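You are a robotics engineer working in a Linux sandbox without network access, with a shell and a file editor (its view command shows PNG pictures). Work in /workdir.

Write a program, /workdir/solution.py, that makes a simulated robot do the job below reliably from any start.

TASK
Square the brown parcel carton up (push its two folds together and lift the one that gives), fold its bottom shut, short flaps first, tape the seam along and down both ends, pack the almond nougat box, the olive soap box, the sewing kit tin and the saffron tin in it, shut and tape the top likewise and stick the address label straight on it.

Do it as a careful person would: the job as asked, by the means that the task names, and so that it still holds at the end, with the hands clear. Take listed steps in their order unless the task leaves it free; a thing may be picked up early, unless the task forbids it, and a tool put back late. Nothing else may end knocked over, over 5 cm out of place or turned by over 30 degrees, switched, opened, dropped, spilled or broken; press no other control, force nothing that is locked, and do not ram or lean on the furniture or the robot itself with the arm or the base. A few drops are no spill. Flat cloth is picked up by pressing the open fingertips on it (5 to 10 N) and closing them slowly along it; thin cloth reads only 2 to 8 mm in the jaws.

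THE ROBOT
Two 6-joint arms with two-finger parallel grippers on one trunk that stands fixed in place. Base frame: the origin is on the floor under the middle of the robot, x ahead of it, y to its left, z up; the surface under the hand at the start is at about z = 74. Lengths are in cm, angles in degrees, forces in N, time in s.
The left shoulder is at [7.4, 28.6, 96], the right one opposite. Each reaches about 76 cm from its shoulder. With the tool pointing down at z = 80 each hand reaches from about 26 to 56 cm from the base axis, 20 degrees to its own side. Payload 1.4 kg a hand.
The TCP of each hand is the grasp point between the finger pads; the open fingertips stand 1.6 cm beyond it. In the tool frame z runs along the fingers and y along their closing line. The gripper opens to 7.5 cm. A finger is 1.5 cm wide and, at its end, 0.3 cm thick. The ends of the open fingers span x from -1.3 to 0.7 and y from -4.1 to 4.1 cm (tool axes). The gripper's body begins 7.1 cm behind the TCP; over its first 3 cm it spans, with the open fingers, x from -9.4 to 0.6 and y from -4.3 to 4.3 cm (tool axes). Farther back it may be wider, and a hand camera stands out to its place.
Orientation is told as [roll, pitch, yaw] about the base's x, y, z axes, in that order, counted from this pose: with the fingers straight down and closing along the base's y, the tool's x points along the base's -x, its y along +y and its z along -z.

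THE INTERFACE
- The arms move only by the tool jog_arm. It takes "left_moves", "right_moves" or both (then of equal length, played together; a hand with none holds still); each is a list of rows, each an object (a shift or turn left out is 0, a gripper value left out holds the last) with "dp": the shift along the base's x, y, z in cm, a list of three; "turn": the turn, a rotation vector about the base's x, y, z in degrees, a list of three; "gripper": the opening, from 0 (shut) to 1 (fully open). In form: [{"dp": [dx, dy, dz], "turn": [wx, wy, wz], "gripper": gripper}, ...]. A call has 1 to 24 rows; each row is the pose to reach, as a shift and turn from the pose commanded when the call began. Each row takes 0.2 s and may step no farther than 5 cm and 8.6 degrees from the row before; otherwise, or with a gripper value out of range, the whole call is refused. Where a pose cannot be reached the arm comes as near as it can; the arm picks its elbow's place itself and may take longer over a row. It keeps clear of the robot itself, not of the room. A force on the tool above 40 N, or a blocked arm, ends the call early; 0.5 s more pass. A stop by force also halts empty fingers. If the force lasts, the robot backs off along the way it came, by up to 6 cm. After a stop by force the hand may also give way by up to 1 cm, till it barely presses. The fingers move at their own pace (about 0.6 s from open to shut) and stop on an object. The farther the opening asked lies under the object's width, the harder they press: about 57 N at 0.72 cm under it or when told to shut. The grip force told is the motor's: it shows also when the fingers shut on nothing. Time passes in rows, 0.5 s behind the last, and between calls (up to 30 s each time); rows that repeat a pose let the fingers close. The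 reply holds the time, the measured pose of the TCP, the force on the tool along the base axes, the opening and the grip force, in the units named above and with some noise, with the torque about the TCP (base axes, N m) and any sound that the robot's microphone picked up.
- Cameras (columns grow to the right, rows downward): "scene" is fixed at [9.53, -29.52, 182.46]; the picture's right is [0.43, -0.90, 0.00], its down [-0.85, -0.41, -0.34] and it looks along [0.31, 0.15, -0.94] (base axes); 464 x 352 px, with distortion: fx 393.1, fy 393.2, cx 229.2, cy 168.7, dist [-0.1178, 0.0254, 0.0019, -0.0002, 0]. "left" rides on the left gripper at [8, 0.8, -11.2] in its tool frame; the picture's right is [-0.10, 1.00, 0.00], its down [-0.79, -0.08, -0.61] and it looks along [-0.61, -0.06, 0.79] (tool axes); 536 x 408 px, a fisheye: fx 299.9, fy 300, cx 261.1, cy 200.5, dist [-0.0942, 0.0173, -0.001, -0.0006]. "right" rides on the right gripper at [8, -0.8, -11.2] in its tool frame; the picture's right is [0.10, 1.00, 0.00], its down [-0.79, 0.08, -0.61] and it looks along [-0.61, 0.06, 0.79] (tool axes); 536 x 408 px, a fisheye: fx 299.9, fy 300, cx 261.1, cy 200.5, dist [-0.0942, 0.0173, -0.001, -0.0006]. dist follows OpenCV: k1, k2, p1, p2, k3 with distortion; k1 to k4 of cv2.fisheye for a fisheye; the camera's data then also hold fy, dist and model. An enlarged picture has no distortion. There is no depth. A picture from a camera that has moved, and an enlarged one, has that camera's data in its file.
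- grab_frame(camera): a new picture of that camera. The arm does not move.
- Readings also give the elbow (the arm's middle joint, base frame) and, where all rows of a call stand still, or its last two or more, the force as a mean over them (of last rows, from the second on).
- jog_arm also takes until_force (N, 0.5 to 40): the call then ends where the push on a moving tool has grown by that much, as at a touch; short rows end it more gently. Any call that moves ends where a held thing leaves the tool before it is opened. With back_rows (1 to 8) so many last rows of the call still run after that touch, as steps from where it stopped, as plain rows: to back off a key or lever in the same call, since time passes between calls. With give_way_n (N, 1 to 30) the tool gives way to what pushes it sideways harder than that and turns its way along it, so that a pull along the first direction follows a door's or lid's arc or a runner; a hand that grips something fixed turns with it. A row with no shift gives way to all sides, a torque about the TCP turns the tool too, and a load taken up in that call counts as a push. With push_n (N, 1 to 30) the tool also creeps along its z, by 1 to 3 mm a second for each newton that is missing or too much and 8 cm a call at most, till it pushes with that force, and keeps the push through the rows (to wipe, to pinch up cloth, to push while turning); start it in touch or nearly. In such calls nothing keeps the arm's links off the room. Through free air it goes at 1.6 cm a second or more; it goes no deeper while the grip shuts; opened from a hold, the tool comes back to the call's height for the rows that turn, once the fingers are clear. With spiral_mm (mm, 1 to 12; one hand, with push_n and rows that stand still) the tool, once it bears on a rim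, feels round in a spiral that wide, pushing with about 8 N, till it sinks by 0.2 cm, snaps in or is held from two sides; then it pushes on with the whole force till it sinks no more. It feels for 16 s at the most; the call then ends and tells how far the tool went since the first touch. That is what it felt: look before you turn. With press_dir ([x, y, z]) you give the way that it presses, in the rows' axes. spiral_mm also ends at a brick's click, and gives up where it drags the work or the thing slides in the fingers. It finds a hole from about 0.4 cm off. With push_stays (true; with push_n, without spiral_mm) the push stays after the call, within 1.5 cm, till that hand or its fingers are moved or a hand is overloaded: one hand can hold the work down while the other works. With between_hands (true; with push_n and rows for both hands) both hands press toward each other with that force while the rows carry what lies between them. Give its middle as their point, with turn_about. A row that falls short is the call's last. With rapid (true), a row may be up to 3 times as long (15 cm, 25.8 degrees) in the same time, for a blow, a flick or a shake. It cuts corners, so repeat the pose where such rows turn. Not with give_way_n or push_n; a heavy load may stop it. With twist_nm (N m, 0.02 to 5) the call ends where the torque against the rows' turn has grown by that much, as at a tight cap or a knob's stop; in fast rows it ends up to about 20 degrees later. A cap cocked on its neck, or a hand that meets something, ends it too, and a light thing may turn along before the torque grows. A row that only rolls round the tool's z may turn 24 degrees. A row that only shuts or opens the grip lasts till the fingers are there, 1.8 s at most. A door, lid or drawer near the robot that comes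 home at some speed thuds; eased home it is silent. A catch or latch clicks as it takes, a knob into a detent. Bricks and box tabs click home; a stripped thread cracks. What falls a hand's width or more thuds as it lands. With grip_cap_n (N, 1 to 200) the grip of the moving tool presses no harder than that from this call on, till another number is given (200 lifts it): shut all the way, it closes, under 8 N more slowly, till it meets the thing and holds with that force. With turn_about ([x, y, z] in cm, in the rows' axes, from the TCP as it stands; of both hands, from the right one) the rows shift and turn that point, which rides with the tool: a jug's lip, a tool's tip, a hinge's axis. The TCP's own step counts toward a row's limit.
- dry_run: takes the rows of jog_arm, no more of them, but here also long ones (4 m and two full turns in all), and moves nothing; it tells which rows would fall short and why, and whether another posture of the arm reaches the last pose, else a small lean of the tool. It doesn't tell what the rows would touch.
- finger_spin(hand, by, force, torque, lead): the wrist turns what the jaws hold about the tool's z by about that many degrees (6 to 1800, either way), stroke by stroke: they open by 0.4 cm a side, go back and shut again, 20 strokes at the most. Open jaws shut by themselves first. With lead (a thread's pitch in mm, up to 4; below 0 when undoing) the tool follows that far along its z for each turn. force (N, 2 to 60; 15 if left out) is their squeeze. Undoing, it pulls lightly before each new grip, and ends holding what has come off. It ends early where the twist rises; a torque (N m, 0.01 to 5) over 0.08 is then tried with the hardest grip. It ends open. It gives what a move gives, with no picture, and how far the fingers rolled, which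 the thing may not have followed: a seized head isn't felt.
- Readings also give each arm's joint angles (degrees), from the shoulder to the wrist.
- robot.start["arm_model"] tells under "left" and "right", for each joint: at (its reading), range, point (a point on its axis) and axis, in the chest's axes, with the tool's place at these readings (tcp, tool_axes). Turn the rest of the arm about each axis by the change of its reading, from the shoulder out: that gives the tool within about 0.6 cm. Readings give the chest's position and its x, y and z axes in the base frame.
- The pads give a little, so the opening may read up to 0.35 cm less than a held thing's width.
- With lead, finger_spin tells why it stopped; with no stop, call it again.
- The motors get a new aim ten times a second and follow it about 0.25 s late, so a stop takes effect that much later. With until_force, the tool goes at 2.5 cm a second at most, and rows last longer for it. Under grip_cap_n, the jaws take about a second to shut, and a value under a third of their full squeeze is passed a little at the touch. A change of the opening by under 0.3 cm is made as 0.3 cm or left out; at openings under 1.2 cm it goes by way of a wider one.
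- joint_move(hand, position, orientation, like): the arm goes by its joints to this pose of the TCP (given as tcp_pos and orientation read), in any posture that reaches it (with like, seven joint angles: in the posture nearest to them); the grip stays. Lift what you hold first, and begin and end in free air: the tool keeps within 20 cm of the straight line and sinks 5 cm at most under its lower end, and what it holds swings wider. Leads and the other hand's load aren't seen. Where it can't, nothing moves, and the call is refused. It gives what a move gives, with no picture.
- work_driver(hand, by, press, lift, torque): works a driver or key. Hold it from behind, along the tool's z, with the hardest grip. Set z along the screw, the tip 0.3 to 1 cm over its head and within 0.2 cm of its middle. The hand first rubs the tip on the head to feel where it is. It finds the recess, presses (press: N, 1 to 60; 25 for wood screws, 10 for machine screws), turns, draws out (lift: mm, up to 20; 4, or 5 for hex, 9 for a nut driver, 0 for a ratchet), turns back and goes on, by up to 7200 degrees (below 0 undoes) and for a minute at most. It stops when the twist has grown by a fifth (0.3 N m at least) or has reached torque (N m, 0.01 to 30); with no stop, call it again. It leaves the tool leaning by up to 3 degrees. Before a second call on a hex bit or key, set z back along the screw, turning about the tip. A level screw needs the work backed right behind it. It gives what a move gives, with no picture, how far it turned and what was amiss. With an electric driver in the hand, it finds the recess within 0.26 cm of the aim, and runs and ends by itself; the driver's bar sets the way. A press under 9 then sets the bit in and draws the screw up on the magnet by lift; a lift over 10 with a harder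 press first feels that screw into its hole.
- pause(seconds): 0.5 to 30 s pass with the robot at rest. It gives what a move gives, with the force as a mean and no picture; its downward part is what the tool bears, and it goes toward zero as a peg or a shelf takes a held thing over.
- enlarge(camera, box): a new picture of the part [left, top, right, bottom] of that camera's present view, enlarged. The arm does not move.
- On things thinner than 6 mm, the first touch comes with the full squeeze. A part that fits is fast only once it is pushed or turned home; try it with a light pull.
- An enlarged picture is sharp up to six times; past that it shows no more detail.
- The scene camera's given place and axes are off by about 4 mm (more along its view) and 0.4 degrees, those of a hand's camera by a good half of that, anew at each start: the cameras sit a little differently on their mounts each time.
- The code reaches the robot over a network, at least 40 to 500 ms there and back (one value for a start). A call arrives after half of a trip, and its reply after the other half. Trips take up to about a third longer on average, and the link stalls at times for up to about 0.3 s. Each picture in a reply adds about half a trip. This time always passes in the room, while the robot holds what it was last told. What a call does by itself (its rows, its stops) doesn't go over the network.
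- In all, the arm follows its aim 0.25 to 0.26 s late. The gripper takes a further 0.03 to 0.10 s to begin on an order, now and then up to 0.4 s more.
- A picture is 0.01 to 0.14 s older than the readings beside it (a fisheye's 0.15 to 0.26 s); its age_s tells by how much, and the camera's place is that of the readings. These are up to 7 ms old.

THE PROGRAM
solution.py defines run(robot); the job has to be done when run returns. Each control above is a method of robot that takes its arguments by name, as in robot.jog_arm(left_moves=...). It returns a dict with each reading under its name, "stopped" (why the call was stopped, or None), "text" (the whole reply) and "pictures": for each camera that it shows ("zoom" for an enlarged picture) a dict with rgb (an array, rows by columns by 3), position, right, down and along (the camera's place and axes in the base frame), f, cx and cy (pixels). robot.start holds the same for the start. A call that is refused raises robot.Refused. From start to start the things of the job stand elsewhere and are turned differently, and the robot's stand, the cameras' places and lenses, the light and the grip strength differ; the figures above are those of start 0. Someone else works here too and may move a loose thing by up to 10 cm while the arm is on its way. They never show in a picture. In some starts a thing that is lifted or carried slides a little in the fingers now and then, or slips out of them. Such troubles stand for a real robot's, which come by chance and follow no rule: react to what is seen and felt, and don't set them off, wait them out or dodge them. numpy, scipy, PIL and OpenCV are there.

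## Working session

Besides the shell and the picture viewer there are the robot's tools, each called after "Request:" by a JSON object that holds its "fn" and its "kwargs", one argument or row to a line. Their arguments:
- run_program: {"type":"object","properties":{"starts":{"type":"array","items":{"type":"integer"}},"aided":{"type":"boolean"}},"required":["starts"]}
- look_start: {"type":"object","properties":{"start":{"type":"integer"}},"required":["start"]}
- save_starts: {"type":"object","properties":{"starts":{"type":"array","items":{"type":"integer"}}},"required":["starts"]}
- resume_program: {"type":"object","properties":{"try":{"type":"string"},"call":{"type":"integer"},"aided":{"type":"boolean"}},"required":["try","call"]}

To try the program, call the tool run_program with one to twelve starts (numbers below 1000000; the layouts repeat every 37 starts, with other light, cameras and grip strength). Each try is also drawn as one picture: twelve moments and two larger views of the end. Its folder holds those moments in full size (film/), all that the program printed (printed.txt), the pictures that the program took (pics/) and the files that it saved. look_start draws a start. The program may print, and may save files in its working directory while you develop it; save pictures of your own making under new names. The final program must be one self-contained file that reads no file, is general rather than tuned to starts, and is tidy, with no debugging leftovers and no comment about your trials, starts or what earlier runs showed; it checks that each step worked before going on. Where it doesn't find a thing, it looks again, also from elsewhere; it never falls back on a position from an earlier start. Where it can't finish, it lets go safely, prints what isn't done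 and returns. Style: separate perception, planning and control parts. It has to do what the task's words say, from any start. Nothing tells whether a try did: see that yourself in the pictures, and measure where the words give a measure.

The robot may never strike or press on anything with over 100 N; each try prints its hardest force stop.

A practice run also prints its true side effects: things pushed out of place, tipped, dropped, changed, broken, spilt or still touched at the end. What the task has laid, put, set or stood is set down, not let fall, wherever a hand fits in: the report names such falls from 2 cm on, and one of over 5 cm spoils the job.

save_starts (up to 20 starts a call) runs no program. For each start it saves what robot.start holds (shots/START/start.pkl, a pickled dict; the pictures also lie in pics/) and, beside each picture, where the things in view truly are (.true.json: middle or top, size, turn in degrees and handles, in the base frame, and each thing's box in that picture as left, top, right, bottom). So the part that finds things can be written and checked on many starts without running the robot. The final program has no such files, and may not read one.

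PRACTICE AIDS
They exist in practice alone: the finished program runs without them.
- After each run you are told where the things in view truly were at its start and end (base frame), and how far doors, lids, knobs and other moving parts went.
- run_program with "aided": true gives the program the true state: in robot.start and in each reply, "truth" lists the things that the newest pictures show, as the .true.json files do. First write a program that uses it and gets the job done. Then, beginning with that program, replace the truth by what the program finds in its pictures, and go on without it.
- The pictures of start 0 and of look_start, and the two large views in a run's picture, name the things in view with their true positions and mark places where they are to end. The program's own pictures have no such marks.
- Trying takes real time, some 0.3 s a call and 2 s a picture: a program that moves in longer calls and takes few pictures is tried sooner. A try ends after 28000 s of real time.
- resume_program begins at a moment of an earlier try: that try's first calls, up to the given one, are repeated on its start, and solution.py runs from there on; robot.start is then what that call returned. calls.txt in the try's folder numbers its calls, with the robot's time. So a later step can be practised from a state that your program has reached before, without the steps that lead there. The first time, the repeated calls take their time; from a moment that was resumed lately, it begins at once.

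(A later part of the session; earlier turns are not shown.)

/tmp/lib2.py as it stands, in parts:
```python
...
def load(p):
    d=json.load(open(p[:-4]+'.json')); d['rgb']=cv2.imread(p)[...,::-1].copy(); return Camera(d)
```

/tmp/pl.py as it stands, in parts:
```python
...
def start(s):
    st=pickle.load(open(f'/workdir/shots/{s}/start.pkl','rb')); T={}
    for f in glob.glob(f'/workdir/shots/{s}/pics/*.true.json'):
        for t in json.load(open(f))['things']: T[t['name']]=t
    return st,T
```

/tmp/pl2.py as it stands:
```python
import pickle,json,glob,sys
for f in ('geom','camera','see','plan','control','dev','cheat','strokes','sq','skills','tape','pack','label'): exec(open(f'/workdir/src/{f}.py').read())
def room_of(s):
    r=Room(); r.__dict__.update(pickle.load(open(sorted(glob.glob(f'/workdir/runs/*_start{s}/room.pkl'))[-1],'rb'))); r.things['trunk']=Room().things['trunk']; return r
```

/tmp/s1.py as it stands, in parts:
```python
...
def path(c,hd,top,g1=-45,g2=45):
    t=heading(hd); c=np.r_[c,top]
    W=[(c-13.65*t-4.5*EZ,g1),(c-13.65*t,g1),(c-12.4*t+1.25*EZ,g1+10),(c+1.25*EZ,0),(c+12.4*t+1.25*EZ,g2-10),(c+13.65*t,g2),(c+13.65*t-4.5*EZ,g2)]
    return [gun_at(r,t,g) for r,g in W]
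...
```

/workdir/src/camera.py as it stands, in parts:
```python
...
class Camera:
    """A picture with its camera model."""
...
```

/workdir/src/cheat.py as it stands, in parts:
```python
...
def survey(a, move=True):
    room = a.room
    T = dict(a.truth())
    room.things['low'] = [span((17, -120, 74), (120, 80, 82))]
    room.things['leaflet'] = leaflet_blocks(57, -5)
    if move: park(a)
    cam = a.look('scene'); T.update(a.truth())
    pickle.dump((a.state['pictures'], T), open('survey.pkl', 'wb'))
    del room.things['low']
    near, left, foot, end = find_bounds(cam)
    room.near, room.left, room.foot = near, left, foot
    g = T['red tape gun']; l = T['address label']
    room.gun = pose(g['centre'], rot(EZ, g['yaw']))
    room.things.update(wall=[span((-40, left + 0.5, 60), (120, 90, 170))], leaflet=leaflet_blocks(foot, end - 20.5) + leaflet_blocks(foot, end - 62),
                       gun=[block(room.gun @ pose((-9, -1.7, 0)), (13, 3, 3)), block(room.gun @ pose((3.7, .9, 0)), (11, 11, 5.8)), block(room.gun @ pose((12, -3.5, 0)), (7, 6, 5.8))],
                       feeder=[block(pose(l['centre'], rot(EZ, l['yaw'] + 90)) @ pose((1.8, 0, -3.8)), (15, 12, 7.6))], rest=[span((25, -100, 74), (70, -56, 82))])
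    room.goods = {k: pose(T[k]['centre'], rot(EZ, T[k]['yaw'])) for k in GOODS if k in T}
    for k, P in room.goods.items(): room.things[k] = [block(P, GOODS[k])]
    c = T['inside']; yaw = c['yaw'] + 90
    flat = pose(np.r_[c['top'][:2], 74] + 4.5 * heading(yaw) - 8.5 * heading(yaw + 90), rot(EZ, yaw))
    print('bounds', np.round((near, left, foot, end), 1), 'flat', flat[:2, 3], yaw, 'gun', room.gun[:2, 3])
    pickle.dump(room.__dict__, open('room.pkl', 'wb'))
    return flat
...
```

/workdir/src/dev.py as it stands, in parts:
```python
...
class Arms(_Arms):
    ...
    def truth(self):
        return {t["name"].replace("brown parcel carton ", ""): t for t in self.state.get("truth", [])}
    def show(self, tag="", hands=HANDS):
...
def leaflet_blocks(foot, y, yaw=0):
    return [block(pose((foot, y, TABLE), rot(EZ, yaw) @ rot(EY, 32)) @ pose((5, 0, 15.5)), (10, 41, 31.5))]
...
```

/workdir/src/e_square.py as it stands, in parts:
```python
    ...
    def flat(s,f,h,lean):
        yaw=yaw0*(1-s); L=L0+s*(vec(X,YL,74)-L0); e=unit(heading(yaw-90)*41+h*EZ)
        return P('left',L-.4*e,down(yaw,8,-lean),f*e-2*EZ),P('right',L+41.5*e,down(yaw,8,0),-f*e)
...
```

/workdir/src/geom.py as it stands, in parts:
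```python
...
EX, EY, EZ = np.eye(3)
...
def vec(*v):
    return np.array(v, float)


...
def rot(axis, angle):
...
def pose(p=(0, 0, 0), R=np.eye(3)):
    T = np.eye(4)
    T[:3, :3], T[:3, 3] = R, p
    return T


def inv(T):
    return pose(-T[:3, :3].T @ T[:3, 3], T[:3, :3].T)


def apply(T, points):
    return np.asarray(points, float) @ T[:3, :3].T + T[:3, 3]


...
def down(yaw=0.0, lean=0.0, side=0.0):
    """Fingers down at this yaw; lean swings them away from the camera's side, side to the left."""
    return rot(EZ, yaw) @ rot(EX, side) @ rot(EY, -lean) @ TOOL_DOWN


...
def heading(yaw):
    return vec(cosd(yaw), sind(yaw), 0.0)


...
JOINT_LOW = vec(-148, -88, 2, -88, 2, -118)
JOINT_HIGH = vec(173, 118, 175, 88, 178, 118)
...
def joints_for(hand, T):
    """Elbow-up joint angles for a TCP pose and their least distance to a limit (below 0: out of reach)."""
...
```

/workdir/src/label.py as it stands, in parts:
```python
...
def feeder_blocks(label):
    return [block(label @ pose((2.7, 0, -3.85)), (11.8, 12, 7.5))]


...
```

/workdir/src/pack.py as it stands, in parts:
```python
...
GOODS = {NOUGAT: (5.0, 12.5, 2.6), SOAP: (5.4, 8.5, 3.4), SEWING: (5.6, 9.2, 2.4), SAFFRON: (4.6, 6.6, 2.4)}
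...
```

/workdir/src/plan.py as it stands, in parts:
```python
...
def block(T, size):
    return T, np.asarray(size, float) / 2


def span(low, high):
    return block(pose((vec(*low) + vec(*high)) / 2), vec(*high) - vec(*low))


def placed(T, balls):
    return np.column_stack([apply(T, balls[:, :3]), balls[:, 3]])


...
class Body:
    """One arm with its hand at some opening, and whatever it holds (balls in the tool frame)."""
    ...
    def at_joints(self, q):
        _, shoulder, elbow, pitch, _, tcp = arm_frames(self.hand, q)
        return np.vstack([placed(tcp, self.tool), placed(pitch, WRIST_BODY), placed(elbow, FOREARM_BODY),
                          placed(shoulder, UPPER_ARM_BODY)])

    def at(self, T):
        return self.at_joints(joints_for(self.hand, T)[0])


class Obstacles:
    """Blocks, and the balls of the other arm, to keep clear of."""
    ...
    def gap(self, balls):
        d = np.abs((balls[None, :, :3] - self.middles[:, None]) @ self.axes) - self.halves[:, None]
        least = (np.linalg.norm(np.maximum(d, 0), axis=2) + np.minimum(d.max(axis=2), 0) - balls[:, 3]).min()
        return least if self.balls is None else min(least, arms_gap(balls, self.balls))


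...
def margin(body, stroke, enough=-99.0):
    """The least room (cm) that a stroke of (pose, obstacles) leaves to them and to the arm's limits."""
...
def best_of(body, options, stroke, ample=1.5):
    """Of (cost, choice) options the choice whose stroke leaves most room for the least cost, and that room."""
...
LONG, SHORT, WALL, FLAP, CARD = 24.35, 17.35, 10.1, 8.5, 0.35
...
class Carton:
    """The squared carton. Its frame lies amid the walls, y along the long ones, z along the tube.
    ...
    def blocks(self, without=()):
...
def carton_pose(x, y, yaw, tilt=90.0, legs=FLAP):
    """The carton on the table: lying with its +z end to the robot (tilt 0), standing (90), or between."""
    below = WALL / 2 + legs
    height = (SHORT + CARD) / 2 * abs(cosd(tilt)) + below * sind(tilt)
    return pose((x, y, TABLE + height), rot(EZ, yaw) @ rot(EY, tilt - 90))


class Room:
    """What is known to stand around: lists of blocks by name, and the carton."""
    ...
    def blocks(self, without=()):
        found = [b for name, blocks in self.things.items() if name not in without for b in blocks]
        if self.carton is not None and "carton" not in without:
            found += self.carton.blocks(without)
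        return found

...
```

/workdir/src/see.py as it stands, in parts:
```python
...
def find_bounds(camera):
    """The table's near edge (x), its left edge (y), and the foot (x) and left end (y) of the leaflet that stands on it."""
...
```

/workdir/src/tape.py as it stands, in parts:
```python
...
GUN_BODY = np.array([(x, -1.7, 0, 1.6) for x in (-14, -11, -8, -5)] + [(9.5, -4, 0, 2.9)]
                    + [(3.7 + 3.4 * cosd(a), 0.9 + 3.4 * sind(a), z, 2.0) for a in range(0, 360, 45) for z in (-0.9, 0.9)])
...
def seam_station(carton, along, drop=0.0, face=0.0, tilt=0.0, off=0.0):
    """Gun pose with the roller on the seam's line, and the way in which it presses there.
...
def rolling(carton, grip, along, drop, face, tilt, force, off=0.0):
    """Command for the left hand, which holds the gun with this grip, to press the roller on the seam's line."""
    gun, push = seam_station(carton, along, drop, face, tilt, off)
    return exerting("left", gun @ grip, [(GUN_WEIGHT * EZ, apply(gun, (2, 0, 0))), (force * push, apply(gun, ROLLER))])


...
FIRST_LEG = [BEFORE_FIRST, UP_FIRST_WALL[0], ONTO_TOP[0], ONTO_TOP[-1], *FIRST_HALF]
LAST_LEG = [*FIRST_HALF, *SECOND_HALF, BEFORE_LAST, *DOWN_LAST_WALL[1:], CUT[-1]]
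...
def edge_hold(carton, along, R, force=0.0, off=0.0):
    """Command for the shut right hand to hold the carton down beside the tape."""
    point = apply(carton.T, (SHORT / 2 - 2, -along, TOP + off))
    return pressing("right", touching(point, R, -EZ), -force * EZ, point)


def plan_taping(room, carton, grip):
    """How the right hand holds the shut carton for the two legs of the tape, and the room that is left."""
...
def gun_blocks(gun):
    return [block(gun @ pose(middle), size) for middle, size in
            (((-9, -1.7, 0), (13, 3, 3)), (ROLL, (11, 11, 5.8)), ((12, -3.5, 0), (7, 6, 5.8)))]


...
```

```bash
cd /workdir; cat > /tmp/lay.py <<'E'
exec(open('/tmp/pl2.py').read())
import os
def truth1(s,pat='*'):
    T={}
    for f in sorted(glob.glob(f'/workdir/shots/{s}/pics/{pat}.true.json')):
        d=json.load(open(f)); d=d if isinstance(d,list) else d.get('things',d)
        T.update({t['name'].replace('brown parcel carton ',''):t for t in d})
    return T
def truth(s):
    T={}
    for k in range(s%37,120,37): T.update(truth1(k))
    T.update(truth1(s))
    return T
def scene_of(s):
    return Camera(pickle.load(open(f'/workdir/shots/{s}/start.pkl','rb'))['pictures']['scene'])
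E
cat > /tmp/t12.py <<'E'
exec(open('/tmp/lay.py').read())
for s in range(0,20):
    A,B=truth1(s),truth1(s+37)
    d=[np.round(vec(*A[k]['centre'])-vec(*B[k]['centre']),1)[:2].tolist() for k in ('red tape gun','brown parcel carton','saffron tin','carton leaflet') if k in A and k in B]
    print(s,np.round(scene_of(s).T[:3,3]),np.round(scene_of(s+37).T[:3,3]),np.round(scene_of(s).f[0]),np.round(find_bounds(scene_of(s))),np.round(find_bounds(scene_of(s+37))),d)
E
python3 /tmp/t12.py
```

```text
0 [ 10. -30. 182.] [ 14. -33. 181.] 393.0 [20. 53. 63.  9.] [21. 52. 63.  9.] [[0.0, 0.0]]
1 [ 16. -25. 187.] [  2.   7. 183.] 425.0 [26. 47. 69. 19.] [25. 47. 69. 18.] [[0.0, 0.0], [0.0, 0.0]]
2 [  4.  47. 212.] [  6.  47. 213.] 434.0 [21. 61. 66. 26.] [21. 63. 66. 27.] [[0.0, 0.0], [0.0, 0.0]]
3 [ 19.  17. 191.] [  9.  27. 220.] 372.0 [31. 59. 71. 17.] [32. 57. 72. 15.] [[0.0, 0.0]]
4 [ 10. -18. 189.] [ -8. -97. 187.] 424.0 [17. 42. 57. 20.] [ 16.  40.  84. -13.] [[0.0, 0.0], [0.0, 0.0]]
5 [ 10. -11. 215.] [ 26. -10. 188.] 434.0 [26. 59. 71. 27.] [27. 58. 72. 27.] [[0.0, 0.0]]
6 [  3. -19. 180.] [ 22. -39. 181.] 348.0 [26. 48. 73.  3.] [26. 48. 72.  3.] [[0.0, 0.0], [0.0, 0.0], [0.0, 0.0]]
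7 [ 22. -25. 188.] [  7. -16. 184.] 393.0 [27. 54. 72. 18.] [27. 53. 72. 18.] [[0.0, 0.0], [0.0, 0.0], [0.0, 0.0]]
8 [ 25. -25. 184.] [ 29. -21. 185.] 434.0 [31. 43. 76.  7.] [31. 43. 76.  7.] [[0.0, 0.0], [0.0, 0.0]]
9 [ -48. -165.  219.] [ 14. -32. 183.] 434.0 [25. 46. 70. 12.] [26. 47. 71. 12.] [[0.0, 0.0], [0.0, 0.0], [0.0, 0.0]]
10 [ 16.  13. 183.] [-23. -92. 223.] 377.0 [21. 58. 88. 21.] [21. 59. 81. 32.] [[0.0, 0.0], [0.0, 0.0]]
11 [ 19.  -7. 186.] [ 16. -29. 183.] 340.0 [21. 43. 64.  4.] [21. 43. 64.  5.] [[0.0, 0.0], [0.0, 0.0], [0.0, 0.0]]
12 [  0. -27. 215.] [ -1. -36. 212.] 434.0 [21. 49. 63. 18.] [21. 48. 63. 18.] [[0.0, 0.0], [0.0, 0.0], [0.0, 0.0]]
13 [ -3. -26. 216.] [  6. -10. 184.] 434.0 [19. 57. 58. 27.] [20. 58. 59. 41.] [[0.0, 0.0], [0.0, 0.0]]
14 [ 14.  -5. 186.] [  4. -67. 144.] 349.0 [21. 63. 59. 23.] [21. 61. 59. 57.] [[0.0, 0.0]]
15 [ -0. -15. 221.] [  2.  -1. 149.] 434.0 [19. 48. 60. -7.] [21. 48. 62. -6.] [[0.0, 0.0], [0.0, 0.0]]
16 [ 18. -19. 182.] [ 20.  -2. 185.] 415.0 [21. 57. 66. 22.] [21. 58. 66. 22.] [[0.0, 0.0], [0.0, 0.0]]
17 [ 32. -17. 189.] [ 25. -26. 188.] 379.0 [36. 47. 80. 11.] [36. 49. 81. 13.] [[0.0, 0.0]]
18 [ 17.   2. 185.] [  2.   1. 148.] 338.0 [16. 58. 61. 23.] [19. 43. 62. 27.] [[0.0, 0.0], [0.0, 0.0]]
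19 [ 14. -24. 184.] [ 14. -80. 140.] 345.0 [16. 58. 58. 17.] [17. 56. 59. 20.] [[0.0, 0.0]]
```

```bash
cd /workdir; cat > /tmp/t13.py <<'E'
exec(open('/tmp/lay.py').read())
odd=[]
for s in range(74):
    c=scene_of(s); p=c.T[:3,3]
    if p[1]<-55 or p[2]<170 or p[0]<-8: odd.append(s); print(s,np.round(p),round(c.f[0]),np.round(c.T[:3,2],2))
ims=[]
for s in odd[:12]:
    im=scene_of(s).rgb.copy(); cv2.putText(im,str(s),(5,20),0,.7,(255,255,0),2); ims.append(im)
while len(ims)%4: ims.append(ims[0]*0)
cv2.imwrite('v/m.png',np.vstack([np.hstack(ims[i:i+4]) for i in range(0,len(ims),4)])[...,::-1])
E
python3 /tmp/t13.py
```

```text
9 [ -48. -165.  219.] 434 [ 0.4   0.67 -0.62]
20 [ -71. -127.  149.] 434 [ 0.63  0.69 -0.36]
22 [  2.  -1. 149.] 261 [ 0.48 -0.09 -0.87]
33 [-42. -75. 221.] 434 [ 0.46  0.4  -0.79]
41 [ -8. -97. 187.] 434 [ 0.3   0.59 -0.75]
47 [-23. -92. 223.] 434 [ 0.36  0.49 -0.79]
51 [  4. -67. 144.] 372 [ 0.36  0.64 -0.68]
52 [  2.  -1. 149.] 270 [ 0.47 -0.06 -0.88]
55 [  2.   1. 148.] 249 [ 0.44  0.04 -0.89]
56 [ 14. -80. 140.] 343 [ 0.3   0.71 -0.63]
59 [ -83. -149.  220.] 434 [ 0.51  0.6  -0.61]
```

View /workdir/v/m.png

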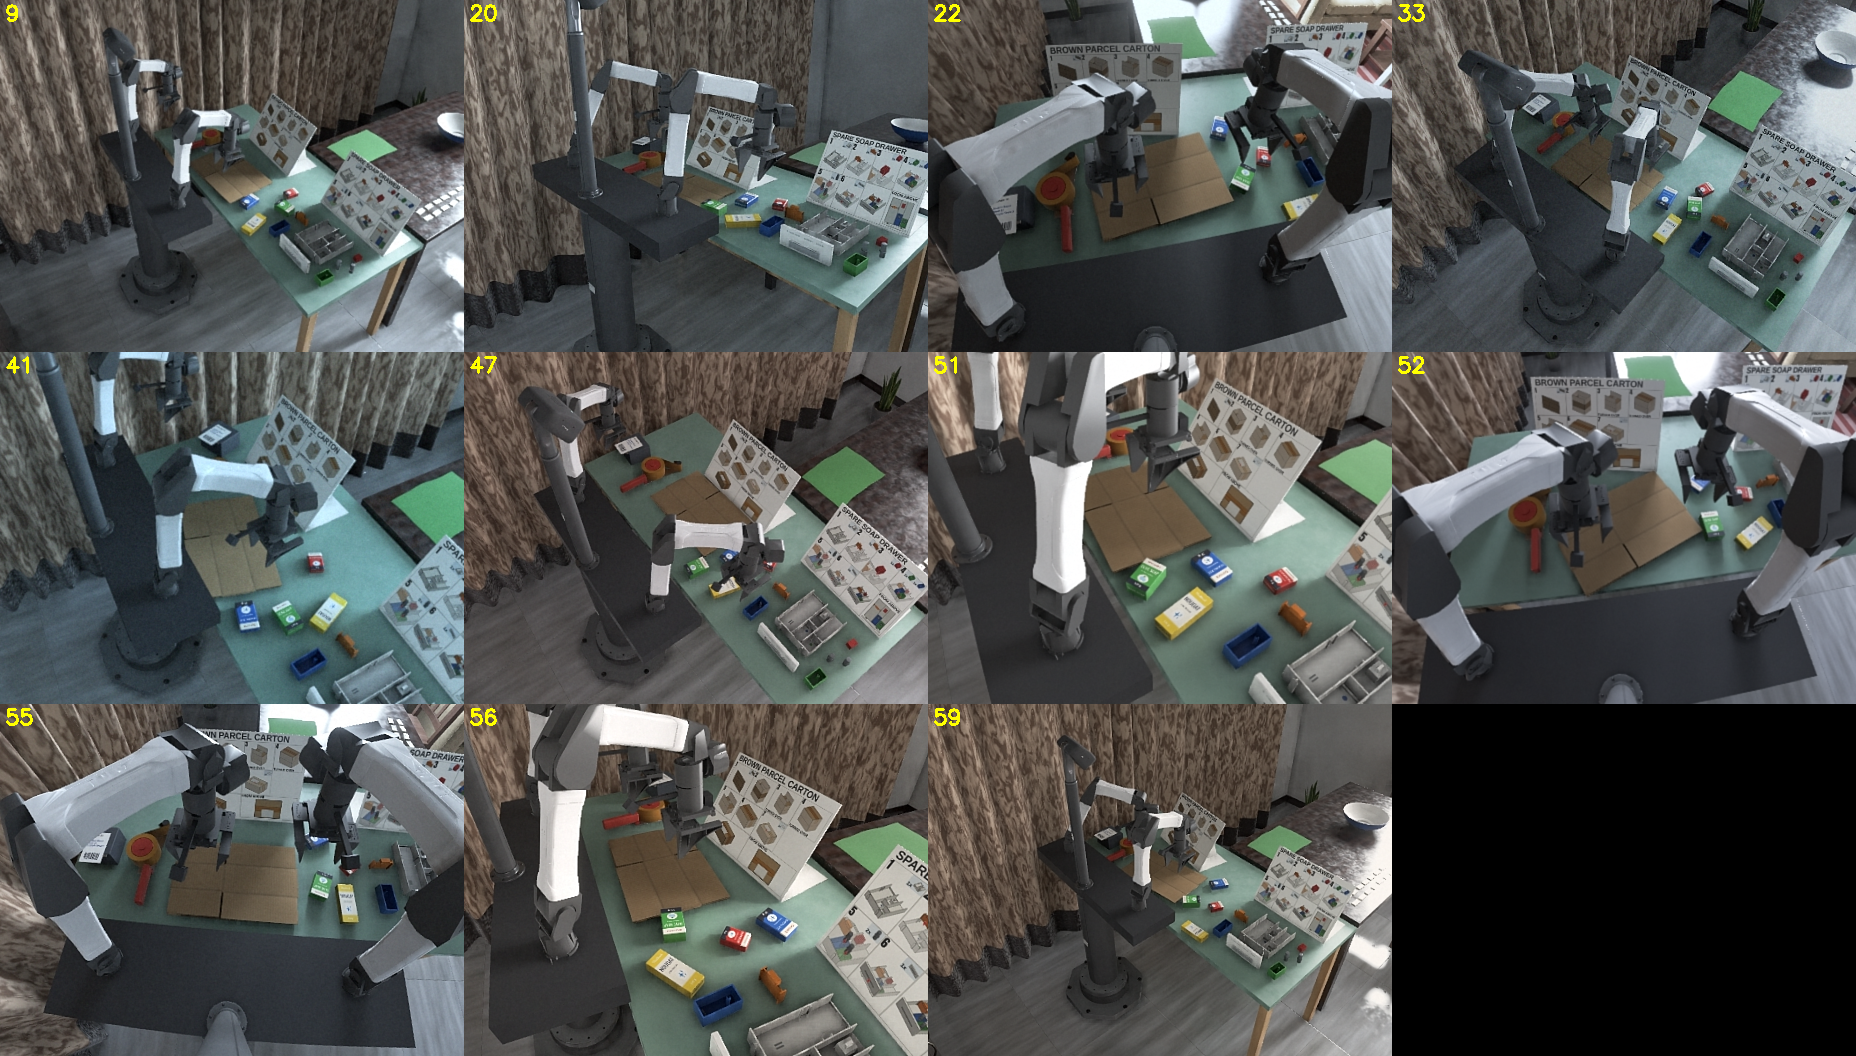

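```bash
cd /workdir; cat > /tmp/t14.py <<'E'
exec(open('/tmp/lay.py').read())
L={}
for s in range(37):
    T=truth(s); B=[]
    for k in (s,s+37):
        c=scene_of(k); p=c.T[:3,3]
        if not(p[1]<-55 or p[2]<170 or p[0]<-8): B.append(find_bounds(c))
    lf=T.get('carton leaflet'); g=T.get('red tape gun'); l=T.get('address label'); c=T.get('inside')
    yaw=c['yaw']+90; flat=np.r_[c['top'][:2],74]+4.5*heading(yaw)-8.5*heading(yaw+90)
    print(s,np.round(B).astype(int).tolist(),lf and (lf['centre'][:2],lf['yaw']),'gun',g and (g['centre'][:2],g['yaw']),'lab',l and (l['centre'][:2],l['yaw']+90),'flat',np.round(flat[:2]),yaw,sum(k in T for k in GOODS))
E
python3 /tmp/t14.py
```

```text
0 [[20, 53, 63, 9], [21, 52, 63, 9]] None gun ([44.6, 26.6], 4.0) lab ([46.9, 41.8], 7.0) flat [38. -5.] 15.0 4
1 [[26, 47, 69, 19], [25, 47, 69, 18]] None gun ([47.0, 22.3], 2.0) lab ([58.0, 37.4], -3.0) flat [ 39. -10.] 3.0 4
2 [[21, 61, 66, 26], [21, 63, 66, 27]] None gun ([44.4, 36.5], 0.0) lab ([45.5, 52.5], 0.0) flat [41.  6.] 0.0 4
3 [[31, 59, 71, 17], [32, 57, 72, 15]] None gun None lab ([57.9, 49.3], -22.0) flat [49.  2.] 24.0 4
4 [[17, 42, 57, 20]] None gun ([40.0, 14.9], -2.0) lab ([50.4, 31.7], 20.0) flat [ 32. -15.] -16.0 4
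5 [[26, 59, 71, 27], [27, 58, 72, 27]] None gun ([51.1, 30.4], 1.0) lab ([51.4, 46.4], 21.0) flat [46. -2.] -5.0 4
6 [[26, 48, 73, 3], [26, 48, 72, 3]] None gun ([47.6, 21.9], -2.0) lab ([36.8, 36.8], -1.0) flat [52. -9.] 11.0 4
7 [[27, 54, 72, 18], [27, 53, 72, 18]] None gun ([49.4, 26.5], 0.0) lab ([50.5, 42.5], 0.0) flat [46. -4.] 0.0 4
8 [[31, 43, 76, 7], [31, 43, 76, 7]] None gun ([54.8, 17.5], 0.0) lab ([55.6, 33.1], 0.0) flat [ 45. -11.] -8.0 4
9 [[26, 47, 71, 12]] None gun ([47.7, 20.4], -2.0) lab ([46.7, 39.0], -8.0) flat [ 44. -10.] 4.0 4
10 [[21, 58, 88, 21]] ([73.1, -3.3], -91.0) gun ([41.8, 32.2], 0.0) lab ([42.2, 49.2], -5.0) flat [50.  1.] 0.0 4
11 [[21, 43, 64, 4], [21, 43, 64, 5]] None gun ([46.7, 16.1], 6.0) lab ([47.3, 32.0], -2.0) flat [ 43. -15.] -6.0 4
12 [[21, 49, 63, 18], [21, 48, 63, 18]] None gun ([44.9, 20.9], -2.0) lab ([39.0, 35.5], 4.0) flat [45. -9.] 7.0 4
13 [[19, 57, 58, 27], [20, 58, 59, 41]] None gun ([40.9, 30.9], -4.0) lab ([41.8, 48.1], 1.0) flat [41.  1.] 5.0 4
14 [[21, 63, 59, 23]] None gun None lab ([44.2, 52.5], 14.0) flat [38.  7.] -4.0 4
15 [[19, 48, 60, -7]] None gun ([43.4, 21.7], 1.0) lab ([55.8, 36.7], 14.0) flat [40. -7.] 23.0 4
16 [[21, 57, 66, 22], [21, 58, 66, 22]] None gun ([45.6, 31.1], -2.0) lab ([46.3, 48.6], -25.0) flat [40. -3.] -19.0 4
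17 [[36, 47, 80, 11], [36, 49, 81, 13]] None gun ([59.8, 18.6], -2.0) lab ([61.8, 37.8], -17.0) flat [ 49. -13.] 11.0 4
18 [[16, 58, 61, 23]] None gun ([39.4, 31.5], 0.0) lab ([40.5, 47.5], 0.0) flat [36.  1.] 0.0 4
19 [[16, 58, 58, 17]] None gun ([39.7, 30.9], 4.0) lab ([50.7, 47.4], 9.0) flat [37.  0.] -2.0 4
20 [[21, 59, 59, 38]] None gun ([42.7, 31.0], 6.0) lab ([53.7, 47.0], 16.0) flat [38.  1.] 1.0 4
21 [[26, 53, 72, 26], [25, 52, 71, 25]] None gun ([51.5, 25.7], 1.0) lab ([41.9, 43.1], -5.0) flat [37. -4.] 5.0 4
22 [] None gun ([36.3, 21.6], 1.0) lab ([32.8, 36.0], 1.0) flat [39. -8.] 8.0 4
23 [[27, 52, 73, 16], [25, 53, 72, 17]] None gun ([52.1, 27.4], -1.0) lab ([39.9, 42.9], 8.0) flat [51. -1.] 0.0 4
24 [[17, 60, 61, 31], [17, 56, 60, 27]] None gun ([46.4, 30.9], -1.0) lab ([50.1, 46.4], 8.0) flat [33.  1.] 2.0 4
25 [[21, 53, 65, 15], [22, 53, 65, 15]] None gun ([43.4, 26.1], -3.0) lab ([39.7, 41.5], 21.0) flat [33. -8.] 4.0 4
26 [[22, 49, 67, 11], [20, 47, 65, 10]] None gun ([40.7, 21.7], 1.0) lab ([39.3, 38.4], 9.0) flat [45. -9.] -18.0 4
27 [[21, 48, 67, 12], [21, 48, 66, 12]] None gun ([44.4, 21.5], 0.0) lab ([45.5, 37.5], 0.0) flat [41. -9.] 0.0 4
28 [[30, 52, 67, 26], [31, 52, 68, 18]] None gun ([53.8, 27.1], 1.0) lab ([56.8, 42.1], 20.0) flat [46. -6.] 3.0 4
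29 [[20, 43, 63, 10], [22, 44, 65, 10]] None gun ([45.6, 16.0], -1.0) lab ([37.3, 31.7], -2.0) flat [ 40. -13.] 13.0 4
30 [[31, 53, 77, 17], [31, 52, 76, 18]] None gun ([54.4, 26.5], 0.0) lab ([55.5, 42.5], 0.0) flat [51. -4.] 0.0 4
31 [[27, 43, 73, 0], [27, 43, 73, 1]] None gun ([52.3, 16.0], 6.0) lab ([41.2, 34.2], -22.0) flat [ 52. -16.] -14.0 4
32 [[21, 53, 60, 25], [22, 53, 61, 24]] None gun ([45.4, 25.9], 2.0) lab ([48.5, 41.2], 1.0) flat [41. -3.] -3.0 4
33 [[16, 58, 61, 23]] None gun ([39.4, 31.5], 0.0) lab ([40.5, 47.5], 0.0) flat [36.  1.] 0.0 4
34 [[18, 53, 59, 22], [18, 51, 60, 21]] ([68.3, 0.0], -92.0) gun ([37.7, 27.0], -1.0) lab ([34.6, 41.6], 17.0) flat [34. -2.] -1.0 4
35 [[30, 63, 75, 45], [31, 63, 76, 44]] None gun ([65.5, 37.5], 6.0) lab ([52.8, 54.4], 5.0) flat [48.  3.] -19.0 4
36 [[22, 43, 66, 6], [21, 44, 65, 6]] None gun ([46.5, 15.9], -2.0) lab ([36.7, 33.4], -6.0) flat [ 38. -14.] 27.0 4
```

Request:
{"fn": "save_starts", "kwargs": {
  "starts": [77,88,96,78,84,92,93,94,107,109]
}}

```text
shots/77: start.pkl, pics/000_scene.true.json, pics/000_right.true.json, pics/000_left.true.json
shots/88: start.pkl, pics/000_scene.true.json, pics/000_right.true.json, pics/000_left.true.json
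shots/96: start.pkl, pics/000_scene.true.json, pics/000_right.true.json, pics/000_left.true.json
shots/78: start.pkl, pics/000_scene.true.json, pics/000_right.true.json, pics/000_left.true.json
shots/84: start.pkl, pics/000_scene.true.json, pics/000_right.true.json, pics/000_left.true.json
shots/92: start.pkl, pics/000_scene.true.json, pics/000_right.true.json, pics/000_left.true.json
shots/93: start.pkl, pics/000_scene.true.json, pics/000_right.true.json, pics/000_left.true.json
shots/94: start.pkl, pics/000_scene.true.json, pics/000_right.true.json, pics/000_left.true.json
shots/107: start.pkl, pics/000_scene.true.json, pics/000_right.true.json, pics/000_left.true.json
shots/109: start.pkl, pics/000_scene.true.json, pics/000_right.true.json, pics/000_left.true.json
```

```bash
cd /workdir; cat > /tmp/t15.py <<'E'
exec(open('/tmp/lay.py').read())
r=Room(); r.things['wall']=[span((-40,70,60),(120,90,170))]
grip=pose((-10.6,-1.7,-1.2),rot(EY,-10))
gun=Body("left",2.2,placed(inv(grip),GUN_BODY),tips=False); free=Obstacles(r.blocks())
names=['b1','w1','o0','o1','h1','h1','s4','sE','ov','bl','d1','d2','cut']
def ev(x,y,yaw,legs):
    c=Carton(carton_pose(x,y,yaw,90,legs),90,90*(legs<1)); out=[]
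    for n,st in zip(names,FIRST_LEG+LAST_LEG):
        for T in (rolling(c,grip,*st),seam_station(c,*st[:4],*st[5:])[0]@grip):
            q,sp=joints_for('left',T); 
            lim=np.minimum(q-JOINT_LOW,JOINT_HIGH-q)
            out.append((sp/4,n+':'+(str(np.argmin(lim)+1) if lim.min()<=sp+1e-6 else 'R'))); out.append((free.gap(gun.at_joints(q)),n+':o'))
    return min(out)
for legs in (FLAP,CARD):
  print('legs',legs)
  for y in (10,5,0,-5,-10):
    s=f'{y:4d}'
    for x in (34,38,42,46,50):
        b=max((ev(x,y,yaw,legs),yaw) for yaw in range(-75,-9,5)); s+=f' | {b[0][0]:5.1f} {b[1]} {b[0][1]:6s}'
    print(s)
E
time python3 /tmp/t15.py
```

```text
legs 8.5
  10 |   2.5 -20 b1:4   |   3.9 -25 b1:4   |   5.5 -30 bl:o   |   5.8 -25 b1:o   |   5.8 -20 b1:o  
   5 |   2.5 -20 b1:4   |   3.6 -25 b1:4   |   5.2 -30 bl:o   |   5.8 -30 b1:o   |   5.8 -20 b1:o  
   0 |   2.7 -15 w1:3   |   3.5 -25 b1:4   |   5.0 -30 bl:o   |   5.8 -30 b1:o   |   5.8 -25 b1:o  
  -5 |   1.6 -25 bl:o   |   2.9 -30 bl:o   |   4.5 -30 bl:o   |   5.8 -30 b1:o   |   5.8 -35 b1:o  
 -10 |  -0.3 -35 bl:o   |   1.9 -35 bl:o   |   3.6 -35 bl:o   |   5.1 -40 bl:o   |   4.7 -40 cut:R 
legs 0.35
  10 |  -1.3 -30 w1:4   |   1.2 -35 w1:4   |   1.9 -35 d2:4   |   3.2 -30 d2:4   |   3.2 -25 w1:o  
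   5 |  -1.6 -30 w1:4   |   0.9 -35 w1:4   |   2.7 -40 d2:4   |   3.2 -35 b1:o   |   3.2 -25 b1:o  
   0 |  -1.2 -35 bl:o   |   0.8 -35 w1:4   |   3.2 -40 w1:o   |   3.2 -45 b1:o   |   3.2 -40 b1:o  
  -5 |  -1.0 -35 b1:4   |   0.8 -40 bl:o   |   3.2 -40 w1:o   |   3.2 -35 b1:o   |   3.2 -30 b1:o  
 -10 |  -1.1 -35 w1:4   |   1.0 -40 bl:o   |   3.1 -40 bl:o   |   3.2 -35 b1:o   |   3.2 -35 b1:o  
real	0m8.675s
user	0m8.516s
sys	0m0.152s
```

```bash
cd /workdir; cat > /tmp/t16.py <<'E'
exec(open('/tmp/lay.py').read())
r=Room(); r.things['wall']=[span((-40,70,60),(120,90,170))]
grip=pose((-10.6,-1.7,-1.2),rot(EY,-10))
legs=float(sys.argv[1])
for yaw in (-25,-35,-45,-55):
  print('yaw',yaw)
  for y in (6,0,-6,-12):
    s=f'{y:4d}'
    for x in (38,42,46,50):
        c=Carton(carton_pose(x,y,yaw,90,legs),90,90*(legs<1))
        s+=' | '+' '.join(f'{v:4.1f}' for v in plan_taping(r,c,grip)[2])
    print(s)
E
time (python3 /tmp/t16.py 8.5 > /tmp/o1 & python3 /tmp/t16.py 0.35 > /tmp/o2; wait); cat /tmp/o1 /tmp/o2
```

```text
yaw -25
   6 |  3.7  2.4 -3.5 |  4.6  2.2 -3.9 |  5.7  5.1 -4.7 |  5.8  5.0 -5.1
   0 |  3.5  2.5 -5.0 |  4.3  2.3 -4.1 |  5.3  2.1 -4.2 |  5.8  4.9 -4.9
  -6 |  1.5  2.7 -5.5 |  1.2  2.4 -5.4 |  0.5  2.2 -5.0 | -0.6  1.9 -4.9
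 -12 | -7.2  2.8 -5.0 | -7.5  2.5 -5.7 | -8.2  2.2 -4.7 | -9.2  2.0 -5.4
yaw -35
   6 |  1.5  2.5  0.6 |  4.4  2.3  0.1 |  5.8  1.8 -1.0 |  5.8  5.1 -2.0
   0 |  1.7  2.7 -3.1 |  4.3  2.5 -3.7 |  5.8  2.2 -3.1 |  5.8  1.8 -4.1
  -6 |  1.9  2.8 -4.3 |  4.2  2.6 -4.7 |  5.8  2.3 -4.6 |  5.8  2.1 -4.9
 -12 |  1.0  2.9 -4.7 |  1.0  2.7 -5.8 |  0.6  2.4 -5.0 | -0.1  2.1 -5.1
yaw -45
   6 | -1.3  2.5  1.7 |  2.7  2.3  1.4 |  5.7  2.2  1.3 |  1.5  5.1  1.0
   0 | -0.5  2.7  0.1 |  2.8  2.5  0.5 |  5.4  2.4  0.5 |  3.4  2.2  0.4
  -6 | -0.1  2.9 -3.4 |  2.9  2.7 -3.4 |  5.1  2.5 -3.0 |  4.3  2.3 -3.1
 -12 |  0.4  3.0 -4.3 |  2.9  2.8 -4.4 |  5.0  2.6 -4.8 |  4.3  2.3 -4.9
yaw -55
   6 | -2.6  2.4  3.1 |  1.4  2.3  3.1 | -1.2  2.1  2.2 | -7.0  5.1  1.5
   0 | -2.6  2.7  1.5 |  1.4  2.5  2.0 |  0.2  2.4  1.5 | -5.7  2.2  1.6
  -6 | -1.5  2.9  0.3 |  1.8  2.7 -0.2 |  0.7  2.6  0.3 | -5.2  2.4  1.3
 -12 | -1.2  3.1 -3.1 |  1.9  2.9 -3.1 |  0.3  2.7 -2.9 | -5.5  2.5 -1.9
yaw -25
   6 | -1.0  3.2 -4.2 |  0.5  3.0 -3.3 |  2.0  2.8 -2.8 |  3.2  2.6 -4.0
   0 | -1.6  3.3 -4.8 | -0.2  3.1 -4.2 |  1.3  2.8 -4.4 |  2.8  2.6 -4.2
  -6 | -2.1  3.3 -5.8 | -0.6  3.0 -6.2 |  0.9  2.8 -5.2 |  1.1  2.5 -5.1
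 -12 | -5.6  3.2 -5.4 | -5.9  3.0 -5.1 | -6.6  2.7 -5.2 | -7.6  2.5 -5.0
yaw -35
   6 |  1.0  3.3  0.5 |  2.6  3.2  0.9 |  3.2  3.0  0.6 |  3.2  2.9 -0.2
   0 |  0.8  3.4 -3.1 |  2.3  3.3 -4.3 |  3.2  3.1 -3.4 |  3.2  2.9 -3.1
  -6 |  0.5  3.5 -4.4 |  2.0  3.3 -5.5 |  3.2  3.1 -4.9 |  3.2  2.9 -3.6
 -12 |  0.4  3.5 -5.6 |  2.0  3.3 -6.0 |  2.4  3.0 -6.0 |  1.6  2.8 -4.7
yaw -45
   6 | -1.3  3.3  1.5 |  1.6  3.2  1.4 |  1.9  3.1  2.0 |  2.0  3.0  1.5
   0 | -0.5  3.5 -0.9 |  2.8  3.4  0.1 |  3.2  3.2  0.7 |  3.2  3.1  0.6
  -6 | -0.0  3.6 -3.8 |  2.9  3.5 -4.0 |  3.2  3.3 -3.2 |  3.2  3.1 -2.7
 -12 |  0.2  3.7 -5.1 |  2.8  3.5 -4.8 |  3.2  3.3 -5.5 |  3.2  3.1 -4.7
yaw -55
   6 | -2.6  3.2  3.1 |  0.2  3.2  3.1 | -0.7  3.1  3.1 | -6.5  3.0  2.5
   0 | -2.6  3.5  1.4 |  1.4  3.4  1.9 |  0.7  3.3  1.6 | -5.2  3.1  1.6
  -6 | -1.5  3.7 -1.8 |  1.8  3.5 -1.5 |  1.2  3.4 -0.3 | -4.6  3.2  0.7
 -12 | -1.0  3.8 -4.4 |  1.9  3.6 -4.3 |  0.9  3.4 -2.4 | -5.0  3.3 -2.0
real	1m49.895s
user	3m9.730s
sys	0m23.541s
```

```bash
cd /workdir; cat > /tmp/t17.py <<'E'
exec(open('/tmp/lay.py').read())
r=Room(); r.things['wall']=[span((-40,70,60),(120,90,170))]
grip=pose((-10.6,-1.7,-1.2),rot(EY,-10))
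legs=float(sys.argv[1])
gun = Body("left", 2.2, placed(inv(grip), GUN_BODY), tips=False)
for x,y,yaw in ((44,-8,-50),(44,-8,-55),(44,-8,-60),(42,-8,-60),(48,-8,-50),(44,-4,-50),(44,-4,-55)):
    c=Carton(carton_pose(x,y,yaw,90,legs),90,90*(legs<1))
    P=[(i,k,T) for i,st in enumerate(LAST_LEG) for k,T in enumerate((rolling(c,grip,*st),seam_station(c,*st[:4],*st[5:])[0]@grip))]
    ob=Obstacles(r.blocks(),np.vstack([gun.at(T) for _,_,T in P]))
    opts=[(0,(al,(ty,l,s))) for al in (-9,-4,0,4,8) for ty in range(-90,121,30) for l in (-15,0,20,40) for s in (0,20,40,55,65)]
    b=Body('right')
    ch,sp=best_of(b,opts,lambda ch:[(edge_hold(c,ch[0],down(*ch[1]),f,o),ob) for f,o in ((0,0),(12,0))],4)
    T=edge_hold(c,ch[0],down(*ch[1]),12); B=b.at(T)
    w=[]
    for i,k,P_ in P:
        A=gun.at(P_); D=cdist(A[:,:3],B[:,:3])-A[:,3:]-B[:,3]; ia,ib=np.unravel_index(D.argmin(),D.shape); w.append((round(D.min()-1,1),i,k,np.round(A[ia]).tolist(),np.round(B[ib]).tolist()))
    print(x,y,yaw,round(margin(gun,[(T,Obstacles(r.blocks())) for st in FIRST_LEG+LAST_LEG for T in (rolling(c,grip,*st),seam_station(c,*st[:4],*st[5:])[0]@grip)]),1),ch,round(sp,1),min(w))
E
time (python3 /tmp/t17.py 8.5 > /tmp/o1 & python3 /tmp/t17.py 0.35 > /tmp/o2; wait); cat /tmp/o1 /tmp/o2
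```

```text
44 -8 -50 3.6 (0, (30, 20, 65)) -2.5 (np.float64(-2.2), 4, 1, [22.0, -26.0, 104.0, 2.0], [21.0, -30.0, 101.0, 4.0])
44 -8 -55 3.4 (8, (30, 40, 20)) -0.7 (np.float64(-0.7), 4, 0, [15.0, -28.0, 114.0, 2.0], [10.0, -30.0, 116.0, 4.0])
44 -8 -60 -1.0 (8, (30, 20, 65)) 0.3 (np.float64(0.8), 4, 1, [16.0, -24.0, 108.0, 2.0], [18.0, -31.0, 105.0, 4.0])
42 -8 -60 1.6 (4, (30, 20, 65)) 0.8 (np.float64(1.0), 4, 1, [16.0, -23.0, 106.0, 2.0], [19.0, -30.0, 105.0, 4.0])
48 -8 -50 2.5 (8, (30, 40, 40)) -2.2 (np.float64(-2.0), 4, 0, [21.0, -30.0, 114.0, 2.0], [16.0, -30.0, 114.0, 4.0])
44 -4 -50 3.7 (8, (30, 40, 20)) -0.7 (np.float64(-0.5), 5, 1, [32.0, -14.0, 96.0, 3.0], [34.0, -17.0, 97.0, 0.0])
44 -4 -55 3.4 (0, (30, 20, 65)) 0.8 (np.float64(1.2), 4, 1, [19.0, -21.0, 106.0, 2.0], [20.0, -29.0, 103.0, 4.0])
44 -8 -50 3.2 (8, (30, 40, 20)) -2.4 (np.float64(-2.4), 4, 0, [12.0, -28.0, 103.0, 0.0], [10.0, -30.0, 103.0, 4.0])
44 -8 -55 3.2 (8, (30, 40, 20)) -0.9 (np.float64(-0.9), 4, 0, [15.0, -28.0, 106.0, 2.0], [11.0, -29.0, 110.0, 4.0])
44 -8 -60 -0.4 (8, (30, 40, 20)) -0.6 (np.float64(-0.6), 4, 1, [14.0, -25.0, 102.0, 2.0], [9.0, -30.0, 103.0, 4.0])
42 -8 -60 1.6 (4, (0, -15, 65)) -0.9 (np.float64(-0.9), 4, 1, [14.0, -24.0, 100.0, 2.0], [14.0, -30.0, 99.0, 4.0])
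48 -8 -50 3.1 (8, (0, 20, 55)) -1.8 (np.float64(-1.8), 4, 1, [13.0, -27.0, 101.0, 0.0], [12.0, -31.0, 102.0, 4.0])
44 -4 -50 3.2 (8, (30, 40, 20)) -0.7 (np.float64(-0.7), 5, 1, [32.0, -14.0, 88.0, 3.0], [33.0, -17.0, 89.0, 0.0])
44 -4 -55 2.8 (8, (0, 20, 65)) 0.1 (np.float64(0.1), 4, 0, [15.0, -24.0, 105.0, 2.0], [15.0, -30.0, 108.0, 4.0])
real	0m8.897s
user	0m14.851s
sys	0m2.050s
```

```bash
cd /workdir; cat >> /tmp/lay.py <<'E'
BOUNDS={22:(17,47,57,14),10:(21,58,64.7,17),15:(19,48,60,14),35:(30,63,75,27)}
def layout(s):
    s%=37; T=truth(s); B=[]
    f=f'/tmp/b{s}.pkl'
    if s in BOUNDS: b=BOUNDS[s]
    elif os.path.exists(f): b=pickle.load(open(f,'rb'))
    else:
        for k in (s,s+37):
            c=scene_of(k); p=c.T[:3,3]
            if not(p[1]<-55 or p[2]<170 or p[0]<-8): B.append(find_bounds(c))
        b=np.mean(B,axis=0); pickle.dump(b,open(f,'wb'))
    room=Room(); room.near,room.left,room.foot,end=b
    g=T['red tape gun']; l=T['address label']; c=T['inside']; yaw=c['yaw']+90
    room.flat=pose(np.r_[c['top'][:2],74]+4.5*heading(yaw)-8.5*heading(yaw+90),rot(EZ,yaw))
    room.gun=pose(g['centre'],rot(EZ,g['yaw'])); room.label=pose(l['centre'],rot(EZ,l['yaw']+90))
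    room.things.update(wall=[span((-40,room.left+.5,60),(120,90,170))],leaflet=leaflet_blocks(room.foot,end-20.5)+leaflet_blocks(room.foot,end-62),gun=gun_blocks(room.gun),feeder=feeder_blocks(room.label))
    room.things['rest']=[block(pose(t['centre'],rot(EZ,t['yaw'])),t['size']) for k,t in T.items() if 'size' in t and 'centre' in t and t['centre'][1]<-20 and k not in GOODS and 'leaflet' not in k and t['centre'][2]<85]
    room.goods={k:pose(T[k]['centre'],rot(EZ,T[k]['yaw'])) for k in GOODS}
    for k,P in room.goods.items(): room.things[k]=[block(P,GOODS[k])]
    return room
E
cat > /tmp/t18.py <<'E'
exec(open('/tmp/lay.py').read())
ims=[]
for s in range(37):
    try: r=layout(s)
    except KeyError as e: print(s,e); continue
    im=np.full((240,300,3),255,np.uint8); px=lambda p:np.stack([130-2*p[...,1],200-2*p[...,0]+10],-1)
    def draw(T,h,col):
        c=apply(T,np.array(list(itertools.product((-1,1),repeat=3)))*h); cv2.fillConvexPoly(im,cv2.convexHull(px(c).astype(np.int32)),col)
    draw(pose((r.near+60,r.left-100,0)),vec(60,100,1),(200,240,200))
    for k,bs in r.things.items():
        if k not in('table','wall'):
            for T,h in bs: draw(T,h,{'gun':(0,0,255),'leaflet':(200,200,200),'rest':(120,120,120),'trunk':(60,60,60),'feeder':(0,0,0)}.get(k,(255,100,0)))
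    draw(r.flat,vec(13.5,20.6,.1),(90,150,200))
    c=apply(carton_pose(43,0,-48),np.array([(-8.7,-12.2,0),(8.7,-12.2,0),(8.7,12.2,0),(-8.7,12.2,0)])); cv2.polylines(im,[px(c).astype(np.int32)],True,(255,0,255))
    cv2.putText(im,str(s),(5,20),0,.7,(0,0,0),2); ims.append(im[:200])
while len(ims)%6: ims.append(ims[0]*0)
cv2.imwrite('v/m.png',np.vstack([np.hstack(ims[i:i+6]) for i in range(0,len(ims),6)]))
E
python3 /tmp/t18.py
```

```text
3 'red tape gun'
```

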